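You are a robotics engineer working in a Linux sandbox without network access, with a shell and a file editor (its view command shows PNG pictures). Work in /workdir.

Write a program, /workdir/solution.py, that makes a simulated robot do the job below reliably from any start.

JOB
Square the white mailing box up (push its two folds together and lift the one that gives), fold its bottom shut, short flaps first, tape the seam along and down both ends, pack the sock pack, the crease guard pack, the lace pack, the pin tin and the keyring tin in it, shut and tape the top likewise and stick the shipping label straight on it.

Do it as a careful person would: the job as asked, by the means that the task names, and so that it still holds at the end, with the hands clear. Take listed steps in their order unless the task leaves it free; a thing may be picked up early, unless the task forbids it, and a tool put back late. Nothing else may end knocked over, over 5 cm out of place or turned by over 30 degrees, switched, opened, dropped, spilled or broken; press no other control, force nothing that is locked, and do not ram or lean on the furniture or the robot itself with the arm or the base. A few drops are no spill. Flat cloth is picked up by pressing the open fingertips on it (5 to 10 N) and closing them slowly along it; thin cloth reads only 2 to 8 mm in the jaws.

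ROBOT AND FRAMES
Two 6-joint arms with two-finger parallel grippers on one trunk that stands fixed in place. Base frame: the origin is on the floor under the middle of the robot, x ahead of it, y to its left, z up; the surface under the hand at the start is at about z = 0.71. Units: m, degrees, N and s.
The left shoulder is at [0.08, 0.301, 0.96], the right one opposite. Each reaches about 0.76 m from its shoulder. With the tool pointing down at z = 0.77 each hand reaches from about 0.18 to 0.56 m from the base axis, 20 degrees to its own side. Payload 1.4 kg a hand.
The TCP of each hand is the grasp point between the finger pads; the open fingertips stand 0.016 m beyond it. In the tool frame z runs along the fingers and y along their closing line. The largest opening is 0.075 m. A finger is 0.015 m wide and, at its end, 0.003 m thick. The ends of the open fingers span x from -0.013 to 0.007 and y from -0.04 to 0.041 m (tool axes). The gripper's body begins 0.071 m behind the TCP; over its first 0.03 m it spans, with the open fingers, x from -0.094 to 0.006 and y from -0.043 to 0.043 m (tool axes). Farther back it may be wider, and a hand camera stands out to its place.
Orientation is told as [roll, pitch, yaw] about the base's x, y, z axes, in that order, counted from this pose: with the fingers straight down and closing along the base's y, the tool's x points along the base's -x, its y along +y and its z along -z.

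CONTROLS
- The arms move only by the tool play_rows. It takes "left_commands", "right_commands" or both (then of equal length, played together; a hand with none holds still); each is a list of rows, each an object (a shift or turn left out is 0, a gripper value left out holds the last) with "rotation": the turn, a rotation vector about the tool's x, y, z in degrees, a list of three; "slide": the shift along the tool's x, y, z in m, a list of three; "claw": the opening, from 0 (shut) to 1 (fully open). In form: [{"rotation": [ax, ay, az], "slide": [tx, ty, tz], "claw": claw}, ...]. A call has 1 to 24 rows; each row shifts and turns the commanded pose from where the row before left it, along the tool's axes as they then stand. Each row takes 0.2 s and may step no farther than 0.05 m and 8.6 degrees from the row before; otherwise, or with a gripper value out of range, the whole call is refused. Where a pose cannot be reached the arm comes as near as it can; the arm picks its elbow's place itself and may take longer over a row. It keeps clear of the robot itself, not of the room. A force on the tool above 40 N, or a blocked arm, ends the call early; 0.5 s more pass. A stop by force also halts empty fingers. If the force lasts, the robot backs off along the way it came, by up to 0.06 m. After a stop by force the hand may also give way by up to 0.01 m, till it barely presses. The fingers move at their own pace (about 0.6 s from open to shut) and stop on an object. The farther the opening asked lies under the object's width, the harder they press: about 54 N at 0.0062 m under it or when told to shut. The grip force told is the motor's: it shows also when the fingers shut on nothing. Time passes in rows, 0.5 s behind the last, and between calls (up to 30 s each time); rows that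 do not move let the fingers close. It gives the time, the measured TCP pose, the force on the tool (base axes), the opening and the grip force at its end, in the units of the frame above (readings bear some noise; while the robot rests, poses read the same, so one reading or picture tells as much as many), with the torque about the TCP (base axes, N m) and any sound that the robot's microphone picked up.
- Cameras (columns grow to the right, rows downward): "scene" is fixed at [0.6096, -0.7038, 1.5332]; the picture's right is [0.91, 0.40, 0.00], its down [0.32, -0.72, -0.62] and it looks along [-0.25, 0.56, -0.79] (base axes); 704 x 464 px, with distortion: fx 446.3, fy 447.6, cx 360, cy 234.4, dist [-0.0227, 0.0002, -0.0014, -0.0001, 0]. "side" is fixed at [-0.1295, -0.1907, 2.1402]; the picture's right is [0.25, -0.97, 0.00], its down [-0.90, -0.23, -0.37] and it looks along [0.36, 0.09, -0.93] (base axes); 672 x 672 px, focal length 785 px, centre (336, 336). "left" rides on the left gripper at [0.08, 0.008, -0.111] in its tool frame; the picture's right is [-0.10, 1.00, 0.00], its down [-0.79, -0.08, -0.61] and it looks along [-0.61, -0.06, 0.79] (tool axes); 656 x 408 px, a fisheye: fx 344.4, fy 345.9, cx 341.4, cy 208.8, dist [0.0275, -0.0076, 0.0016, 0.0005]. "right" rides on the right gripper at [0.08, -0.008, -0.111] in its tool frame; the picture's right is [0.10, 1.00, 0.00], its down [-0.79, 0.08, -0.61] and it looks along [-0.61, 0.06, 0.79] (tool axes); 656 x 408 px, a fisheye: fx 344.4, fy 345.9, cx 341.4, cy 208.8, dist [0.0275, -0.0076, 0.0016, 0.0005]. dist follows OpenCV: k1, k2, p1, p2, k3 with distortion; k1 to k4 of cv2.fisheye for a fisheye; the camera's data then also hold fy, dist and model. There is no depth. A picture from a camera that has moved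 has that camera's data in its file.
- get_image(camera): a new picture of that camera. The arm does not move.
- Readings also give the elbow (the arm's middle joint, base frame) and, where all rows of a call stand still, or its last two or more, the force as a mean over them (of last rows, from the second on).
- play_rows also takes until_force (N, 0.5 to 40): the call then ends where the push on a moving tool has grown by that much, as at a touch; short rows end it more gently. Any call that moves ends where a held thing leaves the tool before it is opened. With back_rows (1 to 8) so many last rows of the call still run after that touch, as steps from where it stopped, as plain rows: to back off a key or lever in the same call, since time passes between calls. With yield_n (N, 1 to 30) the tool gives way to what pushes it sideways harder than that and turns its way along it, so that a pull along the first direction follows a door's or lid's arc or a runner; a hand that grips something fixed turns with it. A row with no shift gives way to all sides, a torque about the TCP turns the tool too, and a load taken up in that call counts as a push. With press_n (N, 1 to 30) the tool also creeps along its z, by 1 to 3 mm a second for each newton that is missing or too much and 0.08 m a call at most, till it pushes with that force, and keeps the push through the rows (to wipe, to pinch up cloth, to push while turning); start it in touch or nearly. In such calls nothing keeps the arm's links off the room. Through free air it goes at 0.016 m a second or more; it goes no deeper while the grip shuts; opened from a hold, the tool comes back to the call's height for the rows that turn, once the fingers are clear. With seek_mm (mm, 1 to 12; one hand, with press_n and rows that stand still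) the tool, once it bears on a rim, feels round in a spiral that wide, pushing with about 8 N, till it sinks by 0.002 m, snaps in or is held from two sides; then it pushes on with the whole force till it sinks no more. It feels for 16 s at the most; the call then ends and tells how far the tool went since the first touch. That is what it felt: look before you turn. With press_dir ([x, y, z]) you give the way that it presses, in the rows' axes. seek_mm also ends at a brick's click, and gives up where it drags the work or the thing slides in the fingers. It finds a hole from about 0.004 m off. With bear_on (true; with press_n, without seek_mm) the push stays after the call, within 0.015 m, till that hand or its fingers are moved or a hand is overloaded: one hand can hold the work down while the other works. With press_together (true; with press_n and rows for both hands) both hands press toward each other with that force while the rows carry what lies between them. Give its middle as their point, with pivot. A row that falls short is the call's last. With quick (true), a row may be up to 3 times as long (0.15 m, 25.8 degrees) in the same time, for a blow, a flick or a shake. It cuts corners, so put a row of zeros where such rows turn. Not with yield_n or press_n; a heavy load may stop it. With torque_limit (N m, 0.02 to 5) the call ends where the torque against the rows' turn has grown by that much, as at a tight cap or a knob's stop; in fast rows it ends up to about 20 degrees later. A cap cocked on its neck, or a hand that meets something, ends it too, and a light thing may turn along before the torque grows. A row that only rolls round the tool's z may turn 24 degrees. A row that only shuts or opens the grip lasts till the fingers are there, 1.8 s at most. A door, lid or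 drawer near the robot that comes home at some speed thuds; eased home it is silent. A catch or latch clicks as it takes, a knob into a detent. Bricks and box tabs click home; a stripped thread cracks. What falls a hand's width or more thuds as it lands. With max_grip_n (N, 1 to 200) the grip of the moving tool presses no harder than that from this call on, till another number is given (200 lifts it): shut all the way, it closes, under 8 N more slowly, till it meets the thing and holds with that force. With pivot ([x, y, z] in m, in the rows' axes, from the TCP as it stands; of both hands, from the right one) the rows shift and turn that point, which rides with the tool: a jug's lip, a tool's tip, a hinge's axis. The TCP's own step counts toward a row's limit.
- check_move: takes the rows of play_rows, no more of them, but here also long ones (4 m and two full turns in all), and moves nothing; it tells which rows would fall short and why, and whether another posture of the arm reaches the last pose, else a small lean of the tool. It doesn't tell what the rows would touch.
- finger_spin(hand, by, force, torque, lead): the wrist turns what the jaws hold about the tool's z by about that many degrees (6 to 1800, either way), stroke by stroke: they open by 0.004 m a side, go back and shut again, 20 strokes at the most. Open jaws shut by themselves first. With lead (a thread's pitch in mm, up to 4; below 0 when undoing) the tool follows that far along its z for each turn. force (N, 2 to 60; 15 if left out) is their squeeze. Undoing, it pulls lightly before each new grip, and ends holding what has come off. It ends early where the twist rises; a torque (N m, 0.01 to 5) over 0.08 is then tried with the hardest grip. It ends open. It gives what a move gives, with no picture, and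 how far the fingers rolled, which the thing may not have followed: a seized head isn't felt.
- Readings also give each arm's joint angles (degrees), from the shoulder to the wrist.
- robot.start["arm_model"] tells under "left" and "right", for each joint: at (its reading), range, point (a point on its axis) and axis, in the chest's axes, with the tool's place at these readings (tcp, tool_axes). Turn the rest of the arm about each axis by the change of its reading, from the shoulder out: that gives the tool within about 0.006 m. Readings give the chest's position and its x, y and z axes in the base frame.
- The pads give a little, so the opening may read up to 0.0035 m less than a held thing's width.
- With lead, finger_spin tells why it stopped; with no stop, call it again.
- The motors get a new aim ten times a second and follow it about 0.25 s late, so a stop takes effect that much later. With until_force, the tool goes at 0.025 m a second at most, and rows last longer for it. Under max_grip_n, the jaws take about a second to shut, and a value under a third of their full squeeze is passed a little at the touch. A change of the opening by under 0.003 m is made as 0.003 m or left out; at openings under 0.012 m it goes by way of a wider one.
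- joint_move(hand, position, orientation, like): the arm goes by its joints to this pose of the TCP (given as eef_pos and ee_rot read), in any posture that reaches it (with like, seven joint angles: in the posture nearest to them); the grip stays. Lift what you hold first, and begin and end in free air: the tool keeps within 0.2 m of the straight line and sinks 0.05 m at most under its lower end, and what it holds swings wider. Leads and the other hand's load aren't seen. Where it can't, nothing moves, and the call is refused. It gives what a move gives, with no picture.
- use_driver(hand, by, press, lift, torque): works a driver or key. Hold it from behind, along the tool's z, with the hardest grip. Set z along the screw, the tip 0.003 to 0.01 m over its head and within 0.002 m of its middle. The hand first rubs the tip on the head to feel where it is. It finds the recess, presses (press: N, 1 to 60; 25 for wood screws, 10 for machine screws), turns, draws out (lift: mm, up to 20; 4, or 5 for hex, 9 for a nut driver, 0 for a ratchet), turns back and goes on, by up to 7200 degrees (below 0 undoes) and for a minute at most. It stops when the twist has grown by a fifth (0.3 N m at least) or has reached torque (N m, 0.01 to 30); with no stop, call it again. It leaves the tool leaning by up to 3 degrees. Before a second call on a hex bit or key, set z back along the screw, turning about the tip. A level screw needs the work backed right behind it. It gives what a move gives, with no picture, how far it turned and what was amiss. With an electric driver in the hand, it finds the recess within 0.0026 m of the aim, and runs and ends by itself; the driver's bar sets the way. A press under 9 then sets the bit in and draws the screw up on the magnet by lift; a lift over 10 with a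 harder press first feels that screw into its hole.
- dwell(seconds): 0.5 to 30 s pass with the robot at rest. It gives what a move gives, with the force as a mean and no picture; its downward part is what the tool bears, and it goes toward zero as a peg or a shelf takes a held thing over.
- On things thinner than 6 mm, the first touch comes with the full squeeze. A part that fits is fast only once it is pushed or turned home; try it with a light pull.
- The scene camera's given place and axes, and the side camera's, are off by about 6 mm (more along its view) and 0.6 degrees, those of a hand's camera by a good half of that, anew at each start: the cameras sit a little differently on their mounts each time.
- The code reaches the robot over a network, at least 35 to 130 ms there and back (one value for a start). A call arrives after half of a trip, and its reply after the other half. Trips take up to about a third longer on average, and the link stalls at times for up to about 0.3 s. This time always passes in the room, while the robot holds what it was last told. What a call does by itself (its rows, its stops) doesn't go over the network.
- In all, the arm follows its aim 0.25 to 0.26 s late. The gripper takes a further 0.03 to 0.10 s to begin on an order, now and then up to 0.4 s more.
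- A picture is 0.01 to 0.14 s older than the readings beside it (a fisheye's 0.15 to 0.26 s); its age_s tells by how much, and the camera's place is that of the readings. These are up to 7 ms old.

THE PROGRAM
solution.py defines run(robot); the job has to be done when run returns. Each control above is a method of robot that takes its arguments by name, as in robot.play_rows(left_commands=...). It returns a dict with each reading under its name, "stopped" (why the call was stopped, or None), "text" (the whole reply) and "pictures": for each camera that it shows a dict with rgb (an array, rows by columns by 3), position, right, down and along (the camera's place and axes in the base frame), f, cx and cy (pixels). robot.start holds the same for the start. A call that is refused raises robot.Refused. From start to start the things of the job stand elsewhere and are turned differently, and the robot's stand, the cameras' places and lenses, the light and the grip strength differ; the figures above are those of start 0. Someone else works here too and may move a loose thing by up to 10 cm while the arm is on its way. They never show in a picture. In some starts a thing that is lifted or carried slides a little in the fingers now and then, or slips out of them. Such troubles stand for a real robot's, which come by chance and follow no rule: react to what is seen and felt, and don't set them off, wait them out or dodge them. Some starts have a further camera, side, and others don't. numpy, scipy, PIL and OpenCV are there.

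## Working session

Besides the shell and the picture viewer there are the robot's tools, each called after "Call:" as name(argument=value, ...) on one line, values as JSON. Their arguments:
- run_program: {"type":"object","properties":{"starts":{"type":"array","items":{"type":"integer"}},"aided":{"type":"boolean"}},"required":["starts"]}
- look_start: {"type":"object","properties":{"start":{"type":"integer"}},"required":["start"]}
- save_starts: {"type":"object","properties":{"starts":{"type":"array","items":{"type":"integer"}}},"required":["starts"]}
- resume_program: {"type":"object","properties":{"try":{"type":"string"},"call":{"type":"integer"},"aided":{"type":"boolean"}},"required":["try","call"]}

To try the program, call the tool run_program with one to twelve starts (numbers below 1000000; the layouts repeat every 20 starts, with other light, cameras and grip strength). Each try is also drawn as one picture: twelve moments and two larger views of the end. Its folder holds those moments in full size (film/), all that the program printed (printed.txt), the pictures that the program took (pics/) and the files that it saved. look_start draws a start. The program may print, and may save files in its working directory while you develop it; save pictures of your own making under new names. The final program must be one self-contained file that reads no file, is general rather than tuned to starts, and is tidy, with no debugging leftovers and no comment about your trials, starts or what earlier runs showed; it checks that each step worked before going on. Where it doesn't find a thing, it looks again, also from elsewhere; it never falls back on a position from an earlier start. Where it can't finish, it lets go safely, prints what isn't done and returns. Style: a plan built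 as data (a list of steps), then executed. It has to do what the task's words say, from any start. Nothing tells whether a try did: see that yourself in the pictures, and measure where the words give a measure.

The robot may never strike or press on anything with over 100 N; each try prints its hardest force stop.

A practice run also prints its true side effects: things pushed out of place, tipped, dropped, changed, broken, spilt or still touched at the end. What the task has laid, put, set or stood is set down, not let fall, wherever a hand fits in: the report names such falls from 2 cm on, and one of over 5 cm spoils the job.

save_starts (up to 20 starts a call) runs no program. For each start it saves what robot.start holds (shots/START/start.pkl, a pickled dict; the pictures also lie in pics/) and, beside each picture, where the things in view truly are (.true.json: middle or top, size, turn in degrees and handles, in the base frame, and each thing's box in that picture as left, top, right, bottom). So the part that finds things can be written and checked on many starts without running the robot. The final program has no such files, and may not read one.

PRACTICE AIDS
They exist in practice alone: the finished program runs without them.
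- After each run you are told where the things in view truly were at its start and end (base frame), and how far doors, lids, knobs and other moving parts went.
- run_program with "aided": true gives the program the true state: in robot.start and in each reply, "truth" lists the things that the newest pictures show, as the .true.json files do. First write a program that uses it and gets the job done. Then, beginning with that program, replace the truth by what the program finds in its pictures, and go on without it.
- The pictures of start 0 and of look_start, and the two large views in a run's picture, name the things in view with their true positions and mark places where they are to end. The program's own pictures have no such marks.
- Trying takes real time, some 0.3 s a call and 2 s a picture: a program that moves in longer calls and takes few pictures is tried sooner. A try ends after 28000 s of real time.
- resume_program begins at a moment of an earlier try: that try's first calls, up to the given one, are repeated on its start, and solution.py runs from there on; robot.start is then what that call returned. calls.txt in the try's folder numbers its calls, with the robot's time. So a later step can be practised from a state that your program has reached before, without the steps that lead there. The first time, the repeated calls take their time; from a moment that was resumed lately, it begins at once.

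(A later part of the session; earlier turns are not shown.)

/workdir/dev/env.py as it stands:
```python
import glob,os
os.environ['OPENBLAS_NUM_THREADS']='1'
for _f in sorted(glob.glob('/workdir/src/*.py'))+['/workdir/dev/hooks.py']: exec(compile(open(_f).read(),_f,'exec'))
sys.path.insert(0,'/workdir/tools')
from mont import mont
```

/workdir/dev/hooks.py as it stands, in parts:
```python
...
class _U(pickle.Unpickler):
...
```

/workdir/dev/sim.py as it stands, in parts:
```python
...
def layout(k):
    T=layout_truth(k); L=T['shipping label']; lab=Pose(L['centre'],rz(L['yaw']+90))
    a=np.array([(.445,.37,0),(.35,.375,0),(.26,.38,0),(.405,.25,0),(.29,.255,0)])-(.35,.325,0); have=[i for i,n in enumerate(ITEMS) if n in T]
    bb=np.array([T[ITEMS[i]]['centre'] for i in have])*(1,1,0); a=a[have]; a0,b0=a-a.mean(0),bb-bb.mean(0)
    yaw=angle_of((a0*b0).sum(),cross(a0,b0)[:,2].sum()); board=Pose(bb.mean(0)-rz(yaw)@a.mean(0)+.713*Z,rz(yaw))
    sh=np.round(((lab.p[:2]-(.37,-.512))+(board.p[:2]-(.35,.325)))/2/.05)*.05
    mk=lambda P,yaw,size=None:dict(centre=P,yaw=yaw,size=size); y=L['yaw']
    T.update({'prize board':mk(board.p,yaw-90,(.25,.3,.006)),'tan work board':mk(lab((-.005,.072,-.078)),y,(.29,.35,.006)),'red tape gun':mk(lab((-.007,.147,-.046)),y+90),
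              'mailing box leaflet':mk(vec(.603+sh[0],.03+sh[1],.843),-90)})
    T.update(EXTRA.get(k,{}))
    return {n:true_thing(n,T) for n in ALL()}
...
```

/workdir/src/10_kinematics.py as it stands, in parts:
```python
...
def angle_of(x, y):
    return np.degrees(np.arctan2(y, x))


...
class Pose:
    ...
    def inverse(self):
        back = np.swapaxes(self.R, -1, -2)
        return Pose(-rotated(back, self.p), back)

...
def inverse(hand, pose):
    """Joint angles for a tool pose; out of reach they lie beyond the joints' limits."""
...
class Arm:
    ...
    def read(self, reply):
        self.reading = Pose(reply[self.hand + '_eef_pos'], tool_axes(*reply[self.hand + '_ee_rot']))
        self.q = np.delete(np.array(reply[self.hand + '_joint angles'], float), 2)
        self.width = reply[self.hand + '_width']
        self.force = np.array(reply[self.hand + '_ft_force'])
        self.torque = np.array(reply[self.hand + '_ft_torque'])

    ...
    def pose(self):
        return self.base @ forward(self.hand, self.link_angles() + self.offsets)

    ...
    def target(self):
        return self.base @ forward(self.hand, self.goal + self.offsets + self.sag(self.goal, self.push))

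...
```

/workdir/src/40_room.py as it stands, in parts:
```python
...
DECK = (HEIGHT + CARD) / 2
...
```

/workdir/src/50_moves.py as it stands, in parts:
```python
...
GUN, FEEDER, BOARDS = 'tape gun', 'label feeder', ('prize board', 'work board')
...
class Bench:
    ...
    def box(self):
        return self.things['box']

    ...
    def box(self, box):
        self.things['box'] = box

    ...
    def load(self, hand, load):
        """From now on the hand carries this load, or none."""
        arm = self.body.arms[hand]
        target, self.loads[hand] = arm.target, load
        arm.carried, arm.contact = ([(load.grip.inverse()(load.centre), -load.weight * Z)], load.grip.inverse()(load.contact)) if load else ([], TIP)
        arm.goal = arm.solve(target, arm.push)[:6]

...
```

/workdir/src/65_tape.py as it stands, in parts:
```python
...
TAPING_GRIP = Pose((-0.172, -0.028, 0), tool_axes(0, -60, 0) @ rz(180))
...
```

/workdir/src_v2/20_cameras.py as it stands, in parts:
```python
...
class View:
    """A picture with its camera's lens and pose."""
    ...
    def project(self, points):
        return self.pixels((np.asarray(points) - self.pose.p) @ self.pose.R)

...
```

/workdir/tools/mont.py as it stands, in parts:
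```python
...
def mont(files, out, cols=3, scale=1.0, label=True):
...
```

```bash
cd /workdir; grep -v "head pan" runs/084_start112/printed.txt | head -48 | cut -c1-170; echo; head -c 3600 runs/084_start100/printed.txt | grep -v "posture\|meet\|offered" | cut -c1-150
```

```text
== MARK find_the_things_on_the_table#0 call 0 time 0.0 cpu 0
    box 0.246 0.057 0.717 yaw 99.9 cor 178 top [1.  0.2 0. ] 0,-0,0,0 0,-0,0,0 leaflet 0.450 0.130 0.710 yaw 0.0 prize board 0.300 0.425 0.713 yaw -90.0 work board 0.305 
== MARK draw_the_flat_box_to_the_work_spot#0 call 34 time 55.4 cpu 4
    found box 0.307 0.029 0.717 yaw 88.9 cor 178 top [ 1. -0. -0.] 0,-0,0,0 0,-0,0,0 off 3 mm 1.1 deg
== MARK square_the_box_up#0 call 52 time 80.0 cpu 5
    touch 0.0007404 0.000408
    press 11 -0.0003099 11.8 -7.1
    press 14 0.002125 14.4 -9.2
    press 17 0.004585 18 -10.9
    bent [-0.005 -0.152  0.092] [-2.3 -4.6  4.3]
    found box 0.310 0.133 0.798 yaw 88.7 cor 86 top [ 1. -0.  0.] 0,0,0,0 -0,-0,-0,0 off 43 mm 0.3 deg
== MARK turn_the_box_bottom_up#0 call 95 time 155.9 cpu 6
    clamp left [-142.  -15.   -7.  -15.] -0.2216
    clamp right [-124.   15.    2.   15.] -0.9636
    clamp left [-113.  -21.   -6.  -15.] 0.8404
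    clamp right [-125.   14.    6.   15.] 0.9414
    found box 0.309 0.089 0.789 yaw 88.6 cor 117 top [ 1. -0.  0.] 0,-0,0,0 -0,-0,-0,0 off 70 mm 3.8 deg
== MARK turn_the_box_bottom_up#1 call 117 time 199.3 cpu 18
    clamp left [-141.  -15.    3.  -15.] -0.2228
    clamp right [-121.   15.    5.   15.] -1.189
    clamp left [-91. -15.   3. -15.] 0.9291
    clamp right [-110.   15.    4.   15.] 0.9391
    found box 0.309 0.088 0.789 yaw 88.6 cor 118 top [ 1. -0. -0.] 0,-0,0,0 -0,-0,-0,0 off 69 mm 3.8 deg
== MARK turn_the_box_bottom_up#2 call 138 time 231.4 cpu 23
    clamp left [-141.  -15.   -2.  -15.] -0.215
    clamp right [-120.   15.    8.   15.] -1.197
    clamp left [-89. -15.  -4. -11.] 0.9452
    clamp right [-110.   15.    2.   15.] 0.9386
    found box 0.309 0.087 0.788 yaw 88.6 cor 119 top [ 1. -0. -0.] 0,-0,0,0 -0,-0,-0,0 off 68 mm 3.8 deg
== MARK turn_the_box_bottom_up#3 call 158 time 263.9 cpu 30
    clamp left [-140.  -15.    2.  -15.] -0.2348
    clamp right [-120.   15.    6.   14.] -1.231
    clamp left [-87. -15.  -5. -11.] 0.9467
    clamp right [-110.   15.    2.   15.] 0.9386
    found box 0.309 0.087 0.788 yaw 88.6 cor 119 top [ 1. -0.  0.] 0,-0,0,0 -0,-0,-0,0 off 67 mm 3.7 deg
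== MARK turn_the_box_bottom_up#4 call 176 time 291.5 cpu 35
    clamp left [-140.  -15.    3.  -15.] -0.2425
    clamp right [-120.   15.    4.   15.] -1.211
    clamp left [-88. -15.  -2. -11.] 0.9453
    clamp right [-112.   15.    2.   15.] 0.9389
    found box 0.309 0.086 0.788 yaw 88.6 cor 119 top [ 1. -0.  0.] 0,-0,0,0 -0,-0,-0,0 off 67 mm 3.8 deg
== MARK turn_the_box_bottom_up#5 call 194 time 321.8 cpu 42
    clamp left [-140.  -15.    3.  -15.] -0.2442
    clamp right [-120.   15.    7.   14.] -1.222
    clamp left [-88. -15.  -2. -11.] 0.9452
    clamp right [-109.   14.    2.   15.] 0.9375
    found box 0.309 0.086 0.788 yaw 88.6 cor 120 top [ 1. -0. -0.] 0,-0,0,0 -0,-0,-0,0 off 66 mm 3.7 deg
STOPPED could not turn the box bottom up

== MARK find_the_things_on_the_table#0 call 0 time 0.0 cpu 0
    box 0.335 -0.050 0.717 yaw 90.0 cor 178 top [1. 0. 0.] 0,-0,0,0 0,-0,0,0 leaflet 0.500 0.030 0.710 yaw 0.0 prize board 0.350 0.325 0.713 yaw -90.0
== MARK draw_the_flat_box_to_the_work_spot#0 call 34 time 57.3 cpu 4
    found box 0.331 -0.050 0.717 yaw 94.0 cor 178 top [1.  0.1 0. ] 0,-0,0,0 0,-0,0,0 off 1 mm 1.3 deg
== MARK square_the_box_up#0 call 52 time 80.6 cpu 5
    touch -0.001068 -1.204e-05
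    press 11 -0.0007221 7.8 -7.1
    press 14 0.004288 11.4 -9.5
    bent [-0.002 -0.142  0.101] [-2.4 -4.6  3.6]
    found box 0.321 0.057 0.798 yaw 93.2 cor 86 top [1.  0.1 0. ] -0,0,0,0 -0,0,0,0 off 34 mm 0.8 deg
== MARK turn_the_box_bottom_up#0 call 92 time 153.8 cpu 5
    clamp left [-149.  -15.   -7.  -15.] 0.4694
    clamp right [ 38. -15.   3. -15.] 0.6025
    found box 0.360 -0.046 0.846 yaw 91.0 cor 89 top [ 0. -0. -1.] -0,0,0,0 0,-0,0,0 off 5 mm 1.0 deg
== MARK fold_the_short_bottom_flaps#0 call 114 time 200.2 cpu 16
    found box 0.361 -0.046 0.846 yaw 91.2 cor 89 top [ 0.  0. -1.] 91,90,0,0 0,-0,0,0 off 1 mm 0.2 deg
== MARK fold_the_long_bottom_flaps#0 call 143 time 250.4 cpu 20
    moved box 0.383 -0.050 0.849 yaw 95.3 cor 88 top [-0. -0. -1.] 91,90,-0,-2 0,-0,0,0
fold the long bottom flaps: the box has been moved
    found box 0.402 -0.047 0.846 yaw 92.8 cor 88 top [-0.  0. -1.] 90,90,-0,-2 0,-0,0,0 off 20 mm 3.1 deg
== MARK set_the_box_on_the_work_spot#0 call 162 time 281.1 cpu 27
    clamp left [130.  14.  -3.  15.] 0.9808
    clamp right [-180.  -16.   -5.  -15.] 0.9486
    found box 0.367 -0.044 0.846 yaw 92.2 cor 88 top [ 0. -0. -1.] 90,90,-0,-2 0,-0,0,0 off 3 mm 2.3 deg
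== MARK fold_the_long_bottom_flaps#1 call 182 time 322.0 cpu 35
    found box 0.367 -0.043 0.846 yaw 87.5 cor 90 top [ 0.  0. -1.] 90,90,53,51 0,-0,0,0 off 2 mm 4.6 deg
== MARK take_the_tape_gun#0 call 211 time 375.2 cpu 42
    found tape gun 0.400 -0.355 0.745 yaw 0.0 off 0 mm 0.0 deg
== MARK tack_the_bottom_flaps_down#0 call 242 time 436.0 cpu 47
  !! 272 490.0 play_rows {'heard': 'snap'} None
    found box 0.367 -0.043 0.846 yaw 87.6 cor 90 top [ 0. -0. -1.] 90,90,90,90 0,-0,0,0 off 1 mm 0.2 deg
== MARK tape_the_bottom_seam#0 call 279 time 502.1 cpu 51
  !! 320 577.5 play_rows {'heard': 'snap'} None
    found box 0.368 -0.043 0.846 yaw 87.7 cor 90 top [ 0.  0. -1.] 90,90,90,90 0,-0,0,0 off 1 mm 0.2 deg
== MARK put_the_tape_gun_back#0 call 329 time 594.0 cpu 59
    found tape gun 0.409 -0.360 0.745 yaw -1.0 off 10 mm 1.0 deg
== MARK tip_the_box_on_its_side#0 call 363 time 660.6 cpu 64
    clamp left [-45. -14.  -5. -15.] 0.929
    clamp right [147. -15.   1. -15.] 0.9304
    found box 0.329 0.014 0.799 yaw 91.1 cor 90 top [-1. -0.  0.] 90,90,90,90 0,-0,0,0 off 37 mm 0.2 deg
== MARK turn_the_box_top_up#0 call 384 time 702.7 cpu 71
    clamp left [66. 15.  8. 15.] 0.6228
    clamp right [ 27. -15.   1. -15.] 0.6525
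    found box 0.364 0.013 0.762 yaw 91.6 cor 90 top [0. 0. 1.] 0,-0,1,0 90,90,90,90 off 2 mm 0.5 deg
== MARK pack_the_sock_pack#0 call 406 time 746.5 cpu 81
    packing sock pack [ 8.9 -3.8  0.2  0.8  0.2 -7.3 -3.8 -2.8  5.7] 0.32
    laid 0.051 [ 1.061 -2.305  
```

View /workdir/runs/084_start100/film.png

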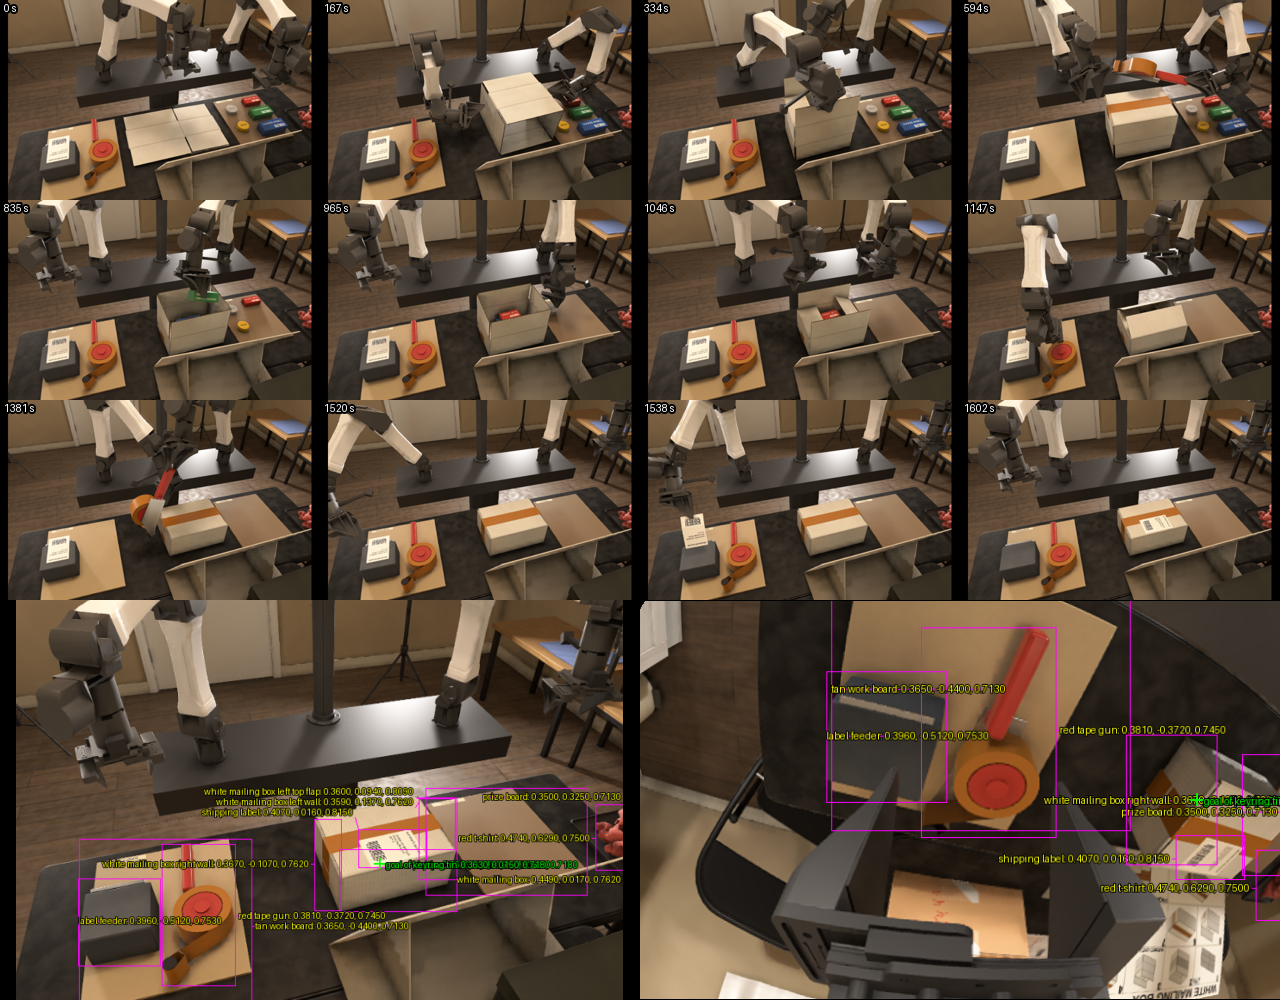

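```bash
cd /workdir; ls runs/084_start112/film runs/084_start112/pics | head -70 | tr '\n' ' '; sed -n '94,118p' runs/084_start112/calls.txt | cut -c1-150; grep -c "head pan" runs/084_start112/printed.txt; grep -m3 "head pan" runs/084_start112/printed.txt
```

```text
runs/084_start112/film: 00_0s.png 01_34s.png 02_63s.png 03_80s.png 04_102s.png 05_131s.png 06_168s.png 07_199s.png 08_232s.png 09_291s.png 10_322s.png 11_351s.png  runs/084_start112/pics: 000_left.json 000_left.png 000_right.json 000_right.png 000_scene.json 000_scene.png 000_side.json 000_side.png 004_left.json 004_left.png 005_right.json 005_right.png 007_left.json 007_left.png 008_right.json 008_right.png 011_left.json 011_left.png 012_right.json 012_right.png 014_left.json 014_left.png 015_right.json 015_right.png 018_left.json 018_left.png 019_right.json 019_right.png 023_left.json 023_left.png 024_right.json 024_right.png 026_left.json 026_left.png 027_right.json 027_right.png 030_left.json 030_left.png 031_right.json 031_right.png 033_left.json 033_left.png 034_right.json 034_right.png 037_left.json 037_left.png 038_right.json 038_right.png 040_scene.json 040_scene.png 044_left.json 044_left.png 045_right.json 045_right.png 046_scene.json 94 156.1 s get_image
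95 156.1 s get_image
96 168.4 s play_rows
97 170.6 s play_rows
98 171.6 s play_rows
99 171.7 s get_image
100 171.7 s get_image
101 171.8 s get_image
102 172.8 s play_rows
103 174.0 s play_rows
104 175.3 s play_rows
105 176.7 s play_rows
106 177.8 s play_rows
107 179.0 s play_rows
108 180.6 s play_rows
109 184.2 s play_rows
110 185.3 s play_rows
111 186.4 s play_rows
112 187.6 s play_rows
113 195.9 s play_rows
114 199.3 s play_rows
115 199.3 s get_image
116 199.4 s get_image
117 199.5 s get_image
118 206.2 s play_rows
145
  !! 1 4.0 play_rows {'head pan, tilt': [3.7, 67.7]} None
  !! 2 8.4 play_rows {'head pan, tilt': [3.7, 67.7]} None
  !! 5 12.6 play_rows {'head pan, tilt': [3.7, 67.7]} None
```

View /workdir/runs/084_start112/film.png

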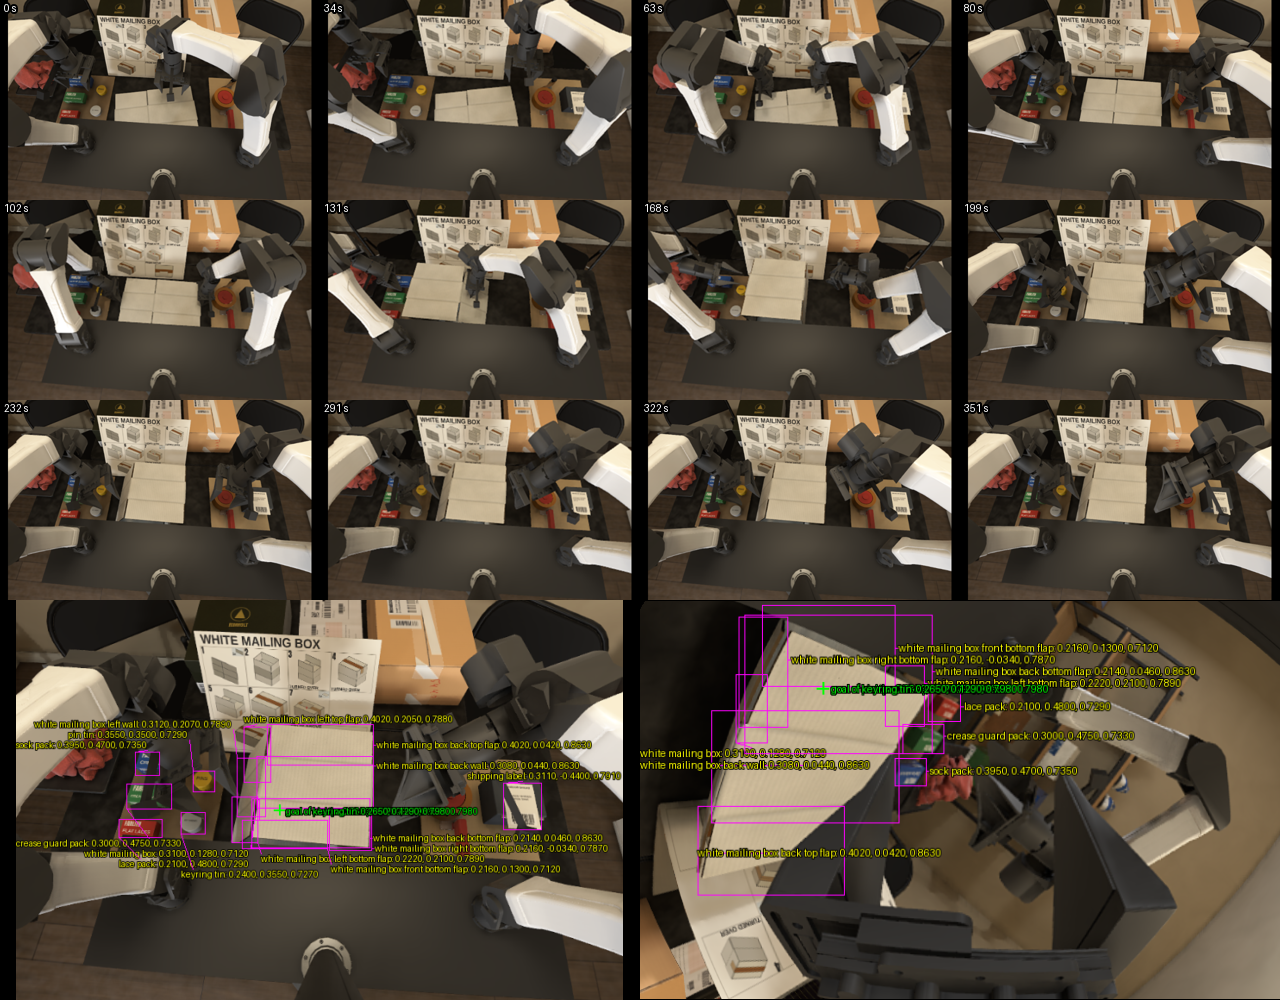

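```bash
cd /workdir; cat tools/mont.py; ls runs/084_start100/pics | grep png | tail -45 | tr '\n' ' '; sed -n '716,776p' runs/084_start100/calls.txt | awk '{printf "%s:%s%s ", $1,$2,substr($4,1,1)}'; cat > dev/looks.py <<'E'
exec(open('/workdir/dev/env.py').read())
def read_looks(run):
    d=glob.glob('/workdir/runs/%s*'%run)[0]; files=[f for f in sorted(glob.glob(d+'/pics/*.png'),key=lambda f:int(os.path.basename(f).split('_')[0])) if not os.path.basename(f).startswith('000_')]; out=[]
    with open(d+'/looks.log','rb') as h:
        while True:
            try: L=_U(h).load()
            except EOFError: break
            vs=[]
            for m in L['views']:
                v=View.__new__(View); v.__dict__.update(m); v.file=files[v.index]; assert v.name in v.file,(v.name,v.file); vs.append(v)
            L['views']=vs; out.append(L)
    return out
def pics(L):
    for v in L['views']: v.rgb=cv2.cvtColor(cv2.imread(v.file),cv2.COLOR_BGR2RGB)
    return L['views']
E
python3 - <<'E'
exec(open('/workdir/dev/looks.py').read())
Ls=read_looks('084_start100'); print(len(Ls))
ims=[]
for i,L in enumerate(Ls):
    if L['kind']=='find' and ('top flaps down' in L['aim'] or 'top seam' in L['aim'] or 'stick' in L['aim']):
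        print(i,L['aim'],L['time'],[v.name for v in L['views']])
        for v in pics(L)[:2]:
            c=v.project(L['true'].pose.p); x,y=int(np.clip(c[0]-160,0,v.rgb.shape[1]-320)),int(np.clip(c[1]-130,0,v.rgb.shape[0]-260)); ims.append(v.rgb[y:y+260,x:x+320,::-1])
mont(ims,'/workdir/view/a.png',4,1.0)
E
```

```text
import sys, cv2, numpy as np
def mont(files, out, cols=3, scale=1.0, label=True):
    ims=[]
    for f in files:
        im=cv2.imread(f) if isinstance(f,str) else f
        if im is None: continue
        im=cv2.resize(im,None,fx=scale,fy=scale,interpolation=cv2.INTER_AREA if scale<1 else cv2.INTER_CUBIC)
        if label and isinstance(f,str): cv2.putText(im,'/'.join(f.split('/')[-3:]),(4,14),0,0.45,(0,255,255),1)
        ims.append(im)
    h=max(i.shape[0] for i in ims); w=max(i.shape[1] for i in ims)
    rows=(len(ims)+cols-1)//cols
    M=np.zeros((rows*h,cols*w,3),np.uint8)
    for k,i in enumerate(ims):
        M[(k//cols)*h:(k//cols)*h+i.shape[0],(k%cols)*w:(k%cols)*w+i.shape[1]]=i
    cv2.imwrite(out,M)
if __name__=='__main__':
    mont(sys.argv[4:],sys.argv[1],int(sys.argv[2]),float(sys.argv[3]))
687_scene.png 689_right.png 690_scene.png 693_left.png 694_right.png 695_scene.png 712_left.png 713_right.png 714_scene.png 729_left.png 730_right.png 731_scene.png 762_right.png 763_scene.png 769_left.png 770_right.png 771_scene.png 809_left.png 810_right.png 811_scene.png 818_left.png 819_right.png 820_scene.png 861_left.png 862_right.png 863_scene.png 872_left.png 873_right.png 874_scene.png 892_right.png 893_scene.png 895_right.png 896_scene.png 899_left.png 900_right.png 901_scene.png 910_left.png 911_right.png 912_scene.png 915_left.png 916_right.png 917_scene.png 944_left.png 945_right.png 946_scene.png 716:1251.8p 717:1253.4p 718:1255.1p 719:1256.8p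 720:1258.4p 721:1260.2p 722:1261.9p 723:1263.7p 724:1265.4p 725:1267.0p 726:1271.2p 727:1271.3g 728:1271.4g 729:1274.7p 730:1282.1p 731:1289.5p 732:1293.1p 733:1294.2p 734:1294.3g 735:1294.4g 736:1294.6g 737:1295.6p 738:1296.7p 739:1297.9p 740:1299.1p 741:1300.7p 742:1302.5p 743:1304.2p 744:1305.8p 745:1307.5p 746:1309.1p 747:1310.8p 748:1312.4p 749:1315.3p 750:1317.1p 751:1318.8p 752:1320.4p 753:1322.1p 754:1323.7p 755:1325.4p 756:1327.0p 757:1328.7p 758:1330.3p 759:1332.0p 760:1333.6p 761:1335.3p 762:1336.9p 763:1339.2p 764:1341.0p 765:1342.7p 766:1344.3p 767:1345.8p 768:1347.4p 769:1348.5p 770:1350.3p 771:1351.9p 772:1353.6p 773:1357.6p 774:1357.8g 775:1357.9g 776:1358.0g 61
50 tack the top flaps down 1271.2 ['right', 'scene']
52 tape the top seam 1357.6 ['left', 'right', 'scene']
54 tape the top seam 1454.8 ['left', 'right', 'scene']
60 stick the label on 1598.9 ['left', 'right', 'scene']
```

View /workdir/view/a.png

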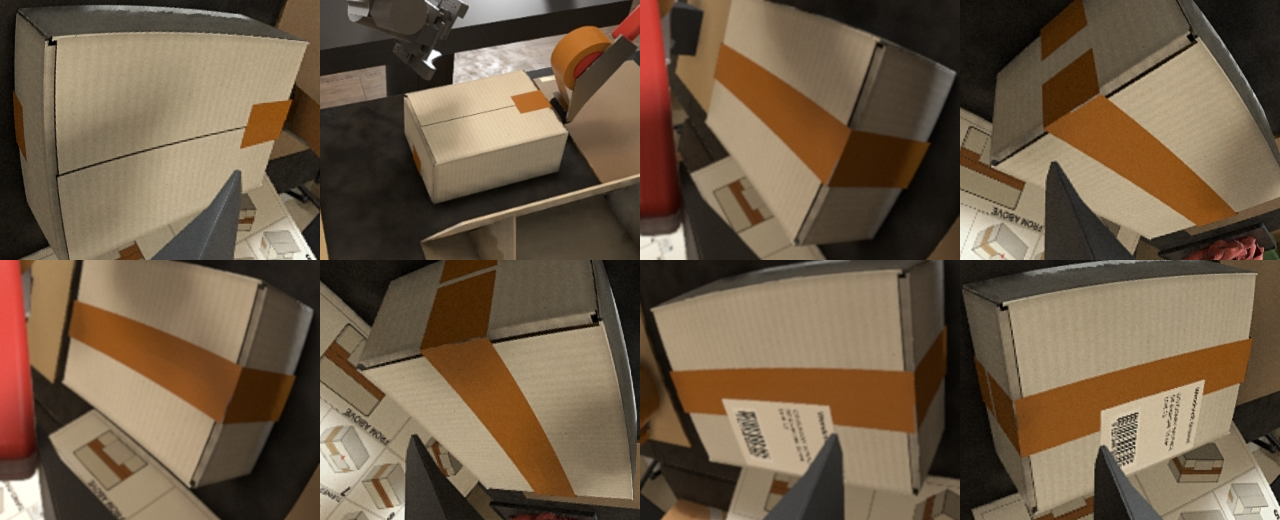

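```bash
cd /workdir; cat >> dev/looks.py <<'E'
def states_of(run):
    import io
    d=glob.glob('/workdir/runs/%s*'%run)[0]; times={round(float(l.split()[1]),1) for l in open(d+'/calls.txt') if l.split()[0].isdigit()}; best=None
    for f in sorted(glob.glob('/workdir/state/*.log'))[::-1][:40]:
        rec=[]
        with open(f,'rb') as h:
            while True:
                try: rec.append(pickle.load(h))
                except Exception: break
        sc=sum(round(r[1],1) in times for r in rec)-3*sum(round(r[1],1) not in times for r in rec)
        if best is None or sc>best[0]: best=(sc,rec)
    return {r[2]:(r[1],(lambda b:lambda:_U(io.BytesIO(b)).load()[1]['bench'])(r[3])) for r in best[1]}
def tape_trace(S,a,z):
    for n in range(a,z+1):
        if n in S:
            b=S[n][1](); arm=b.body.arms['left']; r=b.body.arms['right']; ins=b.box.pose.inverse(); f=lambda p:((ins(p)-DECK*Z)*1000).round().astype(int)
            g=(ins@arm.pose@TAPING_GRIP.inverse()); lead=angle_of(-g.R[2,0],-g.R[0,0])
            print(n,'aim',f(arm.target(arm.contact)),'at',f(arm.pose(arm.contact)),'lead %.0f'%lead,'push',(ins.R@arm.push).round(1),'F',(ins.R@arm.force).round(),'w%.1f'%(arm.width*1000),'R',(ins.R@r.miss*1000).round().astype(int),b.body.heard[:22] if b.body.heard!='None' else '')
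E
python3 - <<'E'
exec(open('/workdir/dev/looks.py').read())
S=states_of('084_start100'); tape_trace(S,712,724); print(); tape_trace(S,739,752); print(); tape_trace(S,762,773); print(); tape_trace(S,812,821)
E
```

```text
712 aim [111   1  12] at [91  3 15] lead 44 push [ 0.  0. -5.] F [-4.  2.  0.] w21.8 R [ 0  2 -1] rip
713 aim [112  -2  12] at [111   5  10] lead 44 push [ 0.   0.  -0.5] F [-4.  2.  1.] w21.8 R [ 0  2 -1] rip
714 aim [124  -4  20] at [109   4  12] lead 45 push [0. 0. 0.] F [-3.  2. -0.] w21.8 R [ 0  2 -1] 
715 aim [144  -6   6] at [129   2  13] lead 46 push [0. 0. 0.] F [-5.  3. -0.] w21.8 R [ 0  2 -1] 
716 aim [144  -9  -8] at [149   5  -1] lead 51 push [0. 0. 0.] F [-5.  2. -0.] w21.8 R [ 0  2 -1] 
717 aim [136  -9  -8] at [151   0 -17] lead 55 push [-0.5 -0.  -0. ] F [-1. -0.  1.] w21.8 R [-1  2 -1] 
718 aim [135  -7  -8] at [148  -2 -22] lead 55 push [-4.8 -0.  -0. ] F [ 5. -2.  0.] w21.8 R [-3  3 -1] 
719 aim [135  -7 -26] at [143  -1 -18] lead 56 push [-4.8 -0.  -0. ] F [ 9. -2.  0.] w21.8 R [-1  3 -1] rip
720 aim [135  -7 -44] at [143   0 -34] lead 56 push [-4.8 -0.  -0. ] F [ 5.  1. -0.] w21.8 R [-1  3 -1] rip
721 aim [136  -7 -46] at [141   0 -50] lead 56 push [-3.5 -0.  -0. ] F [6. 1. 1.] w21.8 R [ 0  3 -1] rip
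722 aim [136  -3 -46] at [135  -5 -44] lead 49 push [0. 0. 0.] F [ 9. -2.  0.] w21.8 R [ 2  3 -1] snap, rip, snap, rip
723 aim [166   0 -40] at [140  -5 -47] lead 49 push [0. 0. 0.] F [ 2. -3.  0.] w21.8 R [-1  1 -1] 
724 aim [166   0 -40] at [167   2 -39] lead 40 push [0. 0. 0.] F [ 1.  1. -1.] w21.8 R [-2  3 -3] 

739 aim [-147    0  -28] at [-153    1  -24] lead 17 push [0. 0. 0.] F [ 6.  3. -4.] w21.8 R [ 1  3 -2] 
740 aim [-147    0  -28] at [-154    1  -25] lead 17 push [0. 0. 0.] F [ 5.  5. -3.] w21.8 R [1 2 0] 
741 aim [-147    0  -28] at [-149    2  -27] lead 16 push [0. 0. 0.] F [ 6.  5. -3.] w21.8 R [ 1  1 25] 
742 aim [-147    0  -28] at [-149    2  -28] lead 16 push [0. 0. 0.] F [ 6.  4. -3.] w21.8 R [ 5 -3  3] 
743 aim [-135   -1  -28] at [-150    2  -28] lead 16 push [ 0.5 -0.   0. ] F [ 6.  5. -3.] w21.8 R [2 0 0] 
744 aim [-135   -2  -28] at [-142    3  -34] lead 16 push [ 3.5 -0.   0. ] F [-6. -4.  0.] w21.8 R [4 0 0] 
745 aim [-136   -3  -26] at [-135    3  -36] lead 15 push [ 4.5 -0.   0. ] F [-4.  1.  0.] w21.8 R [ 3  0 -1] 
746 aim [-136   -5   -5] at [-131    3  -32] lead 15 push [ 4.5 -0.   0. ] F [ 1.  4. -2.] w21.8 R [ 1  0 -2] rip
747 aim [-135   -2   -5] at [-122   -7  -14] lead 17 push [ 0.5 -0.   0. ] F [-10.  -4.   0.] w21.8 R [-2  0 -3] rip
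748 aim [-137    0   12] at [-129   -2  -10] lead 18 push [0. 0. 0.] F [-2. -2. -0.] w21.8 R [ 2  0 -1] 
749 aim [-123    0   21] at [-136   -1   11] lead 24 push [0. 0. 0.] F [-5. -3.  1.] w21.8 R [ 3 -1  0] 
750 aim [-103    2   22] at [-124   -3   24] lead 38 push [0. 0. 0.] F [-3. -3. -0.] w21.8 R [ 3 -1  0] 
751 aim [-103    6   12] at [-101   -6   29] lead 42 push [ 0.   0.  -0.5] F [-2. -4.  1.] w21.8 R [ 3 -1  0] 
752 aim [-103    5   12] at [-105    2   20] lead 43 push [ 0.  0. -5.] F [-2. -4. -0.] w21.8 R [ 3 -1  0] 

762 aim [124  -1  20] at [126  -1  12] lead 44 push [0. 0. 0.] F [-4.  2.  0.] w21.8 R [ 2  0 -1] 
763 aim [144  -1   6] at [135   0  23] lead 47 push [0. 0. 0.] F [-5.  3. -1.] w21.8 R [ 2  0 -1] 
764 aim [144  -2  -8] at [155   2   9] lead 52 push [0. 0. 0.] F [-3.  2. -0.] w21.8 R [ 2  0 -1] 
765 aim [136   0  -8] at [160  -3  -8] lead 57 push [-0.5  0.  -0. ] F [-1. -1.  0.] w21.8 R [ 2  0 -1] 
766 aim [135   1  -8] at [153  -2 -10] lead 57 push [-4.8  0.   0. ] F [ 4. -2.  1.] w21.8 R [ 0 -1 -1] 
767 aim [135   1  -8] at [107  10  43] lead 65 push [-4.8  0.   0. ] F [ 4. -2. -0.] w21.8 R [3 0 0] 
768 aim [135   1  -8] at [105  11  47] lead 66 push [-4.8  0.   0. ] F [ 3. -1.  1.] w21.8 R [3 0 0] 
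769 aim [135   1  -8] at [101  11  52] lead 67 push [0. 0. 0.] F [ 2. -1. -0.] w21.8 R [  4 -13   7] 
770 aim [135   1  42] at [131   1  11] lead 60 push [0. 0. 0.] F [ 2. -2.  1.] w21.8 R [  4 -13   7] 
771 aim [135   1  42] at [140  -5  51] lead 58 push [0. 0. 0.] F [-0.  1. -0.] w21.8 R [  5 -10   4] 
772 aim [135   1  42] at [139  -4  54] lead 58 push [0. 0. 0.] F [-1. -0. -1.] w21.8 R [ 12 -29 -41] 
773 aim [-63 165  98] at [140  -3  54] lead 58 push [0. 0. 0.] F [-1.  0. -1.] w21.8 R [ 85 101  -6] 

812 aim [136   1  -8] at [161  -1  -9] lead 56 push [-0.5  0.  -0. ] F [-2.  0.  1.] w21.8 R [-1 -3  0] 
813 aim [135   2  -8] at [154  -1 -11] lead 56 push [-4.8  0.  -0. ] F [ 5. -1.  1.] w21.8 R [-3 -3 -1] 
814 aim [135   2 -26] at [149  -1  -5] lead 57 push [-4.8  0.  -0. ] F [ 7. -1.  0.] w21.8 R [-1 -3 -1] rip
815 aim [135   2 -44] at [148   1 -19] lead 58 push [-4.8  0.  -0. ] F [4. 1. 0.] w21.8 R [-1 -3 -1] rip
816 aim [136   1 -46] at [146   1 -37] lead 58 push [-3.5  0.  -0. ] F [ 4. -0. -0.] w21.8 R [ 0 -3  0] rip
817 aim [136   7 -46] at [146  -9 -35] lead 50 push [-3.5  0.  -0. ] F [ 8. -2. -0.] w21.8 R [ 0 -3  0] 
818 aim [136  12 -46] at [145  -8 -33] lead 43 push [-3.5  0.  -0. ] F [ 6. -2.  0.] w21.8 R [ 0 -3  0] 
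819 aim [136  17 -46] at [139  -6 -28] lead 37 push [0. 0. 0.] F [ 6. -2. -1.] w21.8 R [ 3 -3  0] snap
820 aim [166  15 -40] at [144   4 -33] lead 36 push [0. 0. 0.] F [ 2. -2.  0.] w21.8 R [-1 -3 -1] 
821 aim [166  15 -40] at [177  15 -36] lead 40 push [0. 0. 0.] F [-3.  3. -0.] w21.8 R [-3  1 -4] 
```

```bash
cd /workdir; python3 - <<'E'
exec(open('/workdir/dev/env.py').read())
fs=sorted(glob.glob('runs/084_start107/pics/*.png')); print([os.path.basename(f)[:-4] for f in fs])
pick=[f for f in fs if 'scene' in f][:1]+[f for f in fs if '000_side' in f]+[f for f in fs if os.path.basename(f)[:3] in('018','019','037','038')]
mont([cv2.resize(cv2.imread(f),(430,270)) for f in pick],'view/a.png',3)
E
```

```text
['000_left', '000_right', '000_scene', '000_side', '004_left', '005_right', '007_left', '008_right', '011_left', '012_right', '014_left', '015_right', '018_left', '019_right', '023_left', '024_right', '026_left', '027_right', '030_left', '031_right', '033_left', '034_right', '037_left', '038_right', '040_scene']
```

View /workdir/view/a.png

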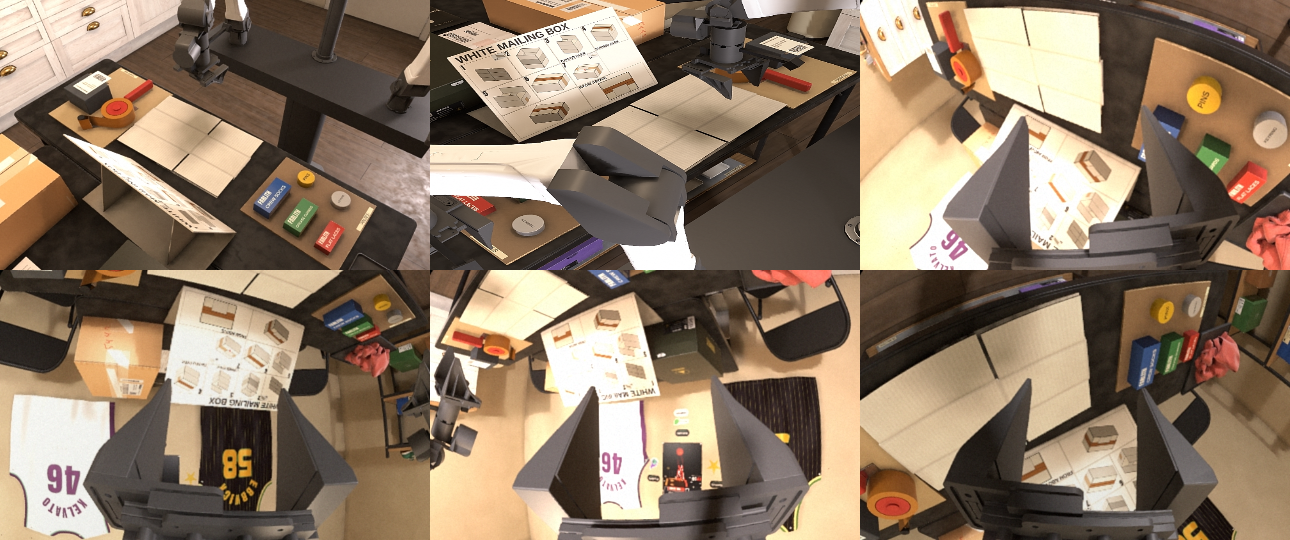

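```bash
cd /workdir; python3 - <<'E'
exec(open('/workdir/dev/looks.py').read())
Ls=read_looks('084_start100'); ims=[]
for i,L in enumerate(Ls):
    l=L['loads']['left']
    if l and l.name==GUN:
        for v in pics(L):
            t=L['T'].get('red tape gun')
            if v.name=='left':
                a=L['arms']['left']; g=a.pose@TAPING_GRIP.inverse()
                d=(g.inverse()(np.array(t['centre']))-(-.0366,-.0099,0))*1000 if t else None
                print(i,L['kind'],L['aim'],L['time'],None if d is None else d.round(1),a.width)
                im=v.rgb[:,100:580,::-1].copy(); cv2.putText(im,'%d'%i,(5,25),0,.9,(0,255,255),2); ims.append(im)
mont(ims,'view/a.png',5,.55)
E
```

```text
17 confirm tack the bottom flaps down 445.9 [ 8.7  2.9 -2.9] 0.0218
19 confirm tape the bottom seam 520.8 [ 9.5  1.4 -2.3] 0.0218
20 find tape the bottom seam 594.0 [11.3  3.6  1.2] 0.0218
49 confirm tack the top flaps down 1216.4 [ 4.6  0.8 -3. ] 0.0218
51 confirm tape the top seam 1294.2 [ 5.1  1.6 -2.2] 0.0218
52 find tape the top seam 1357.6 [ 6.1  3.6 -4.5] 0.0218
53 confirm tape the top seam 1381.0 [12.1  2.7 -2. ] 0.0218
54 find tape the top seam 1454.8 [12.7  1.2 -4.5] 0.0218
```

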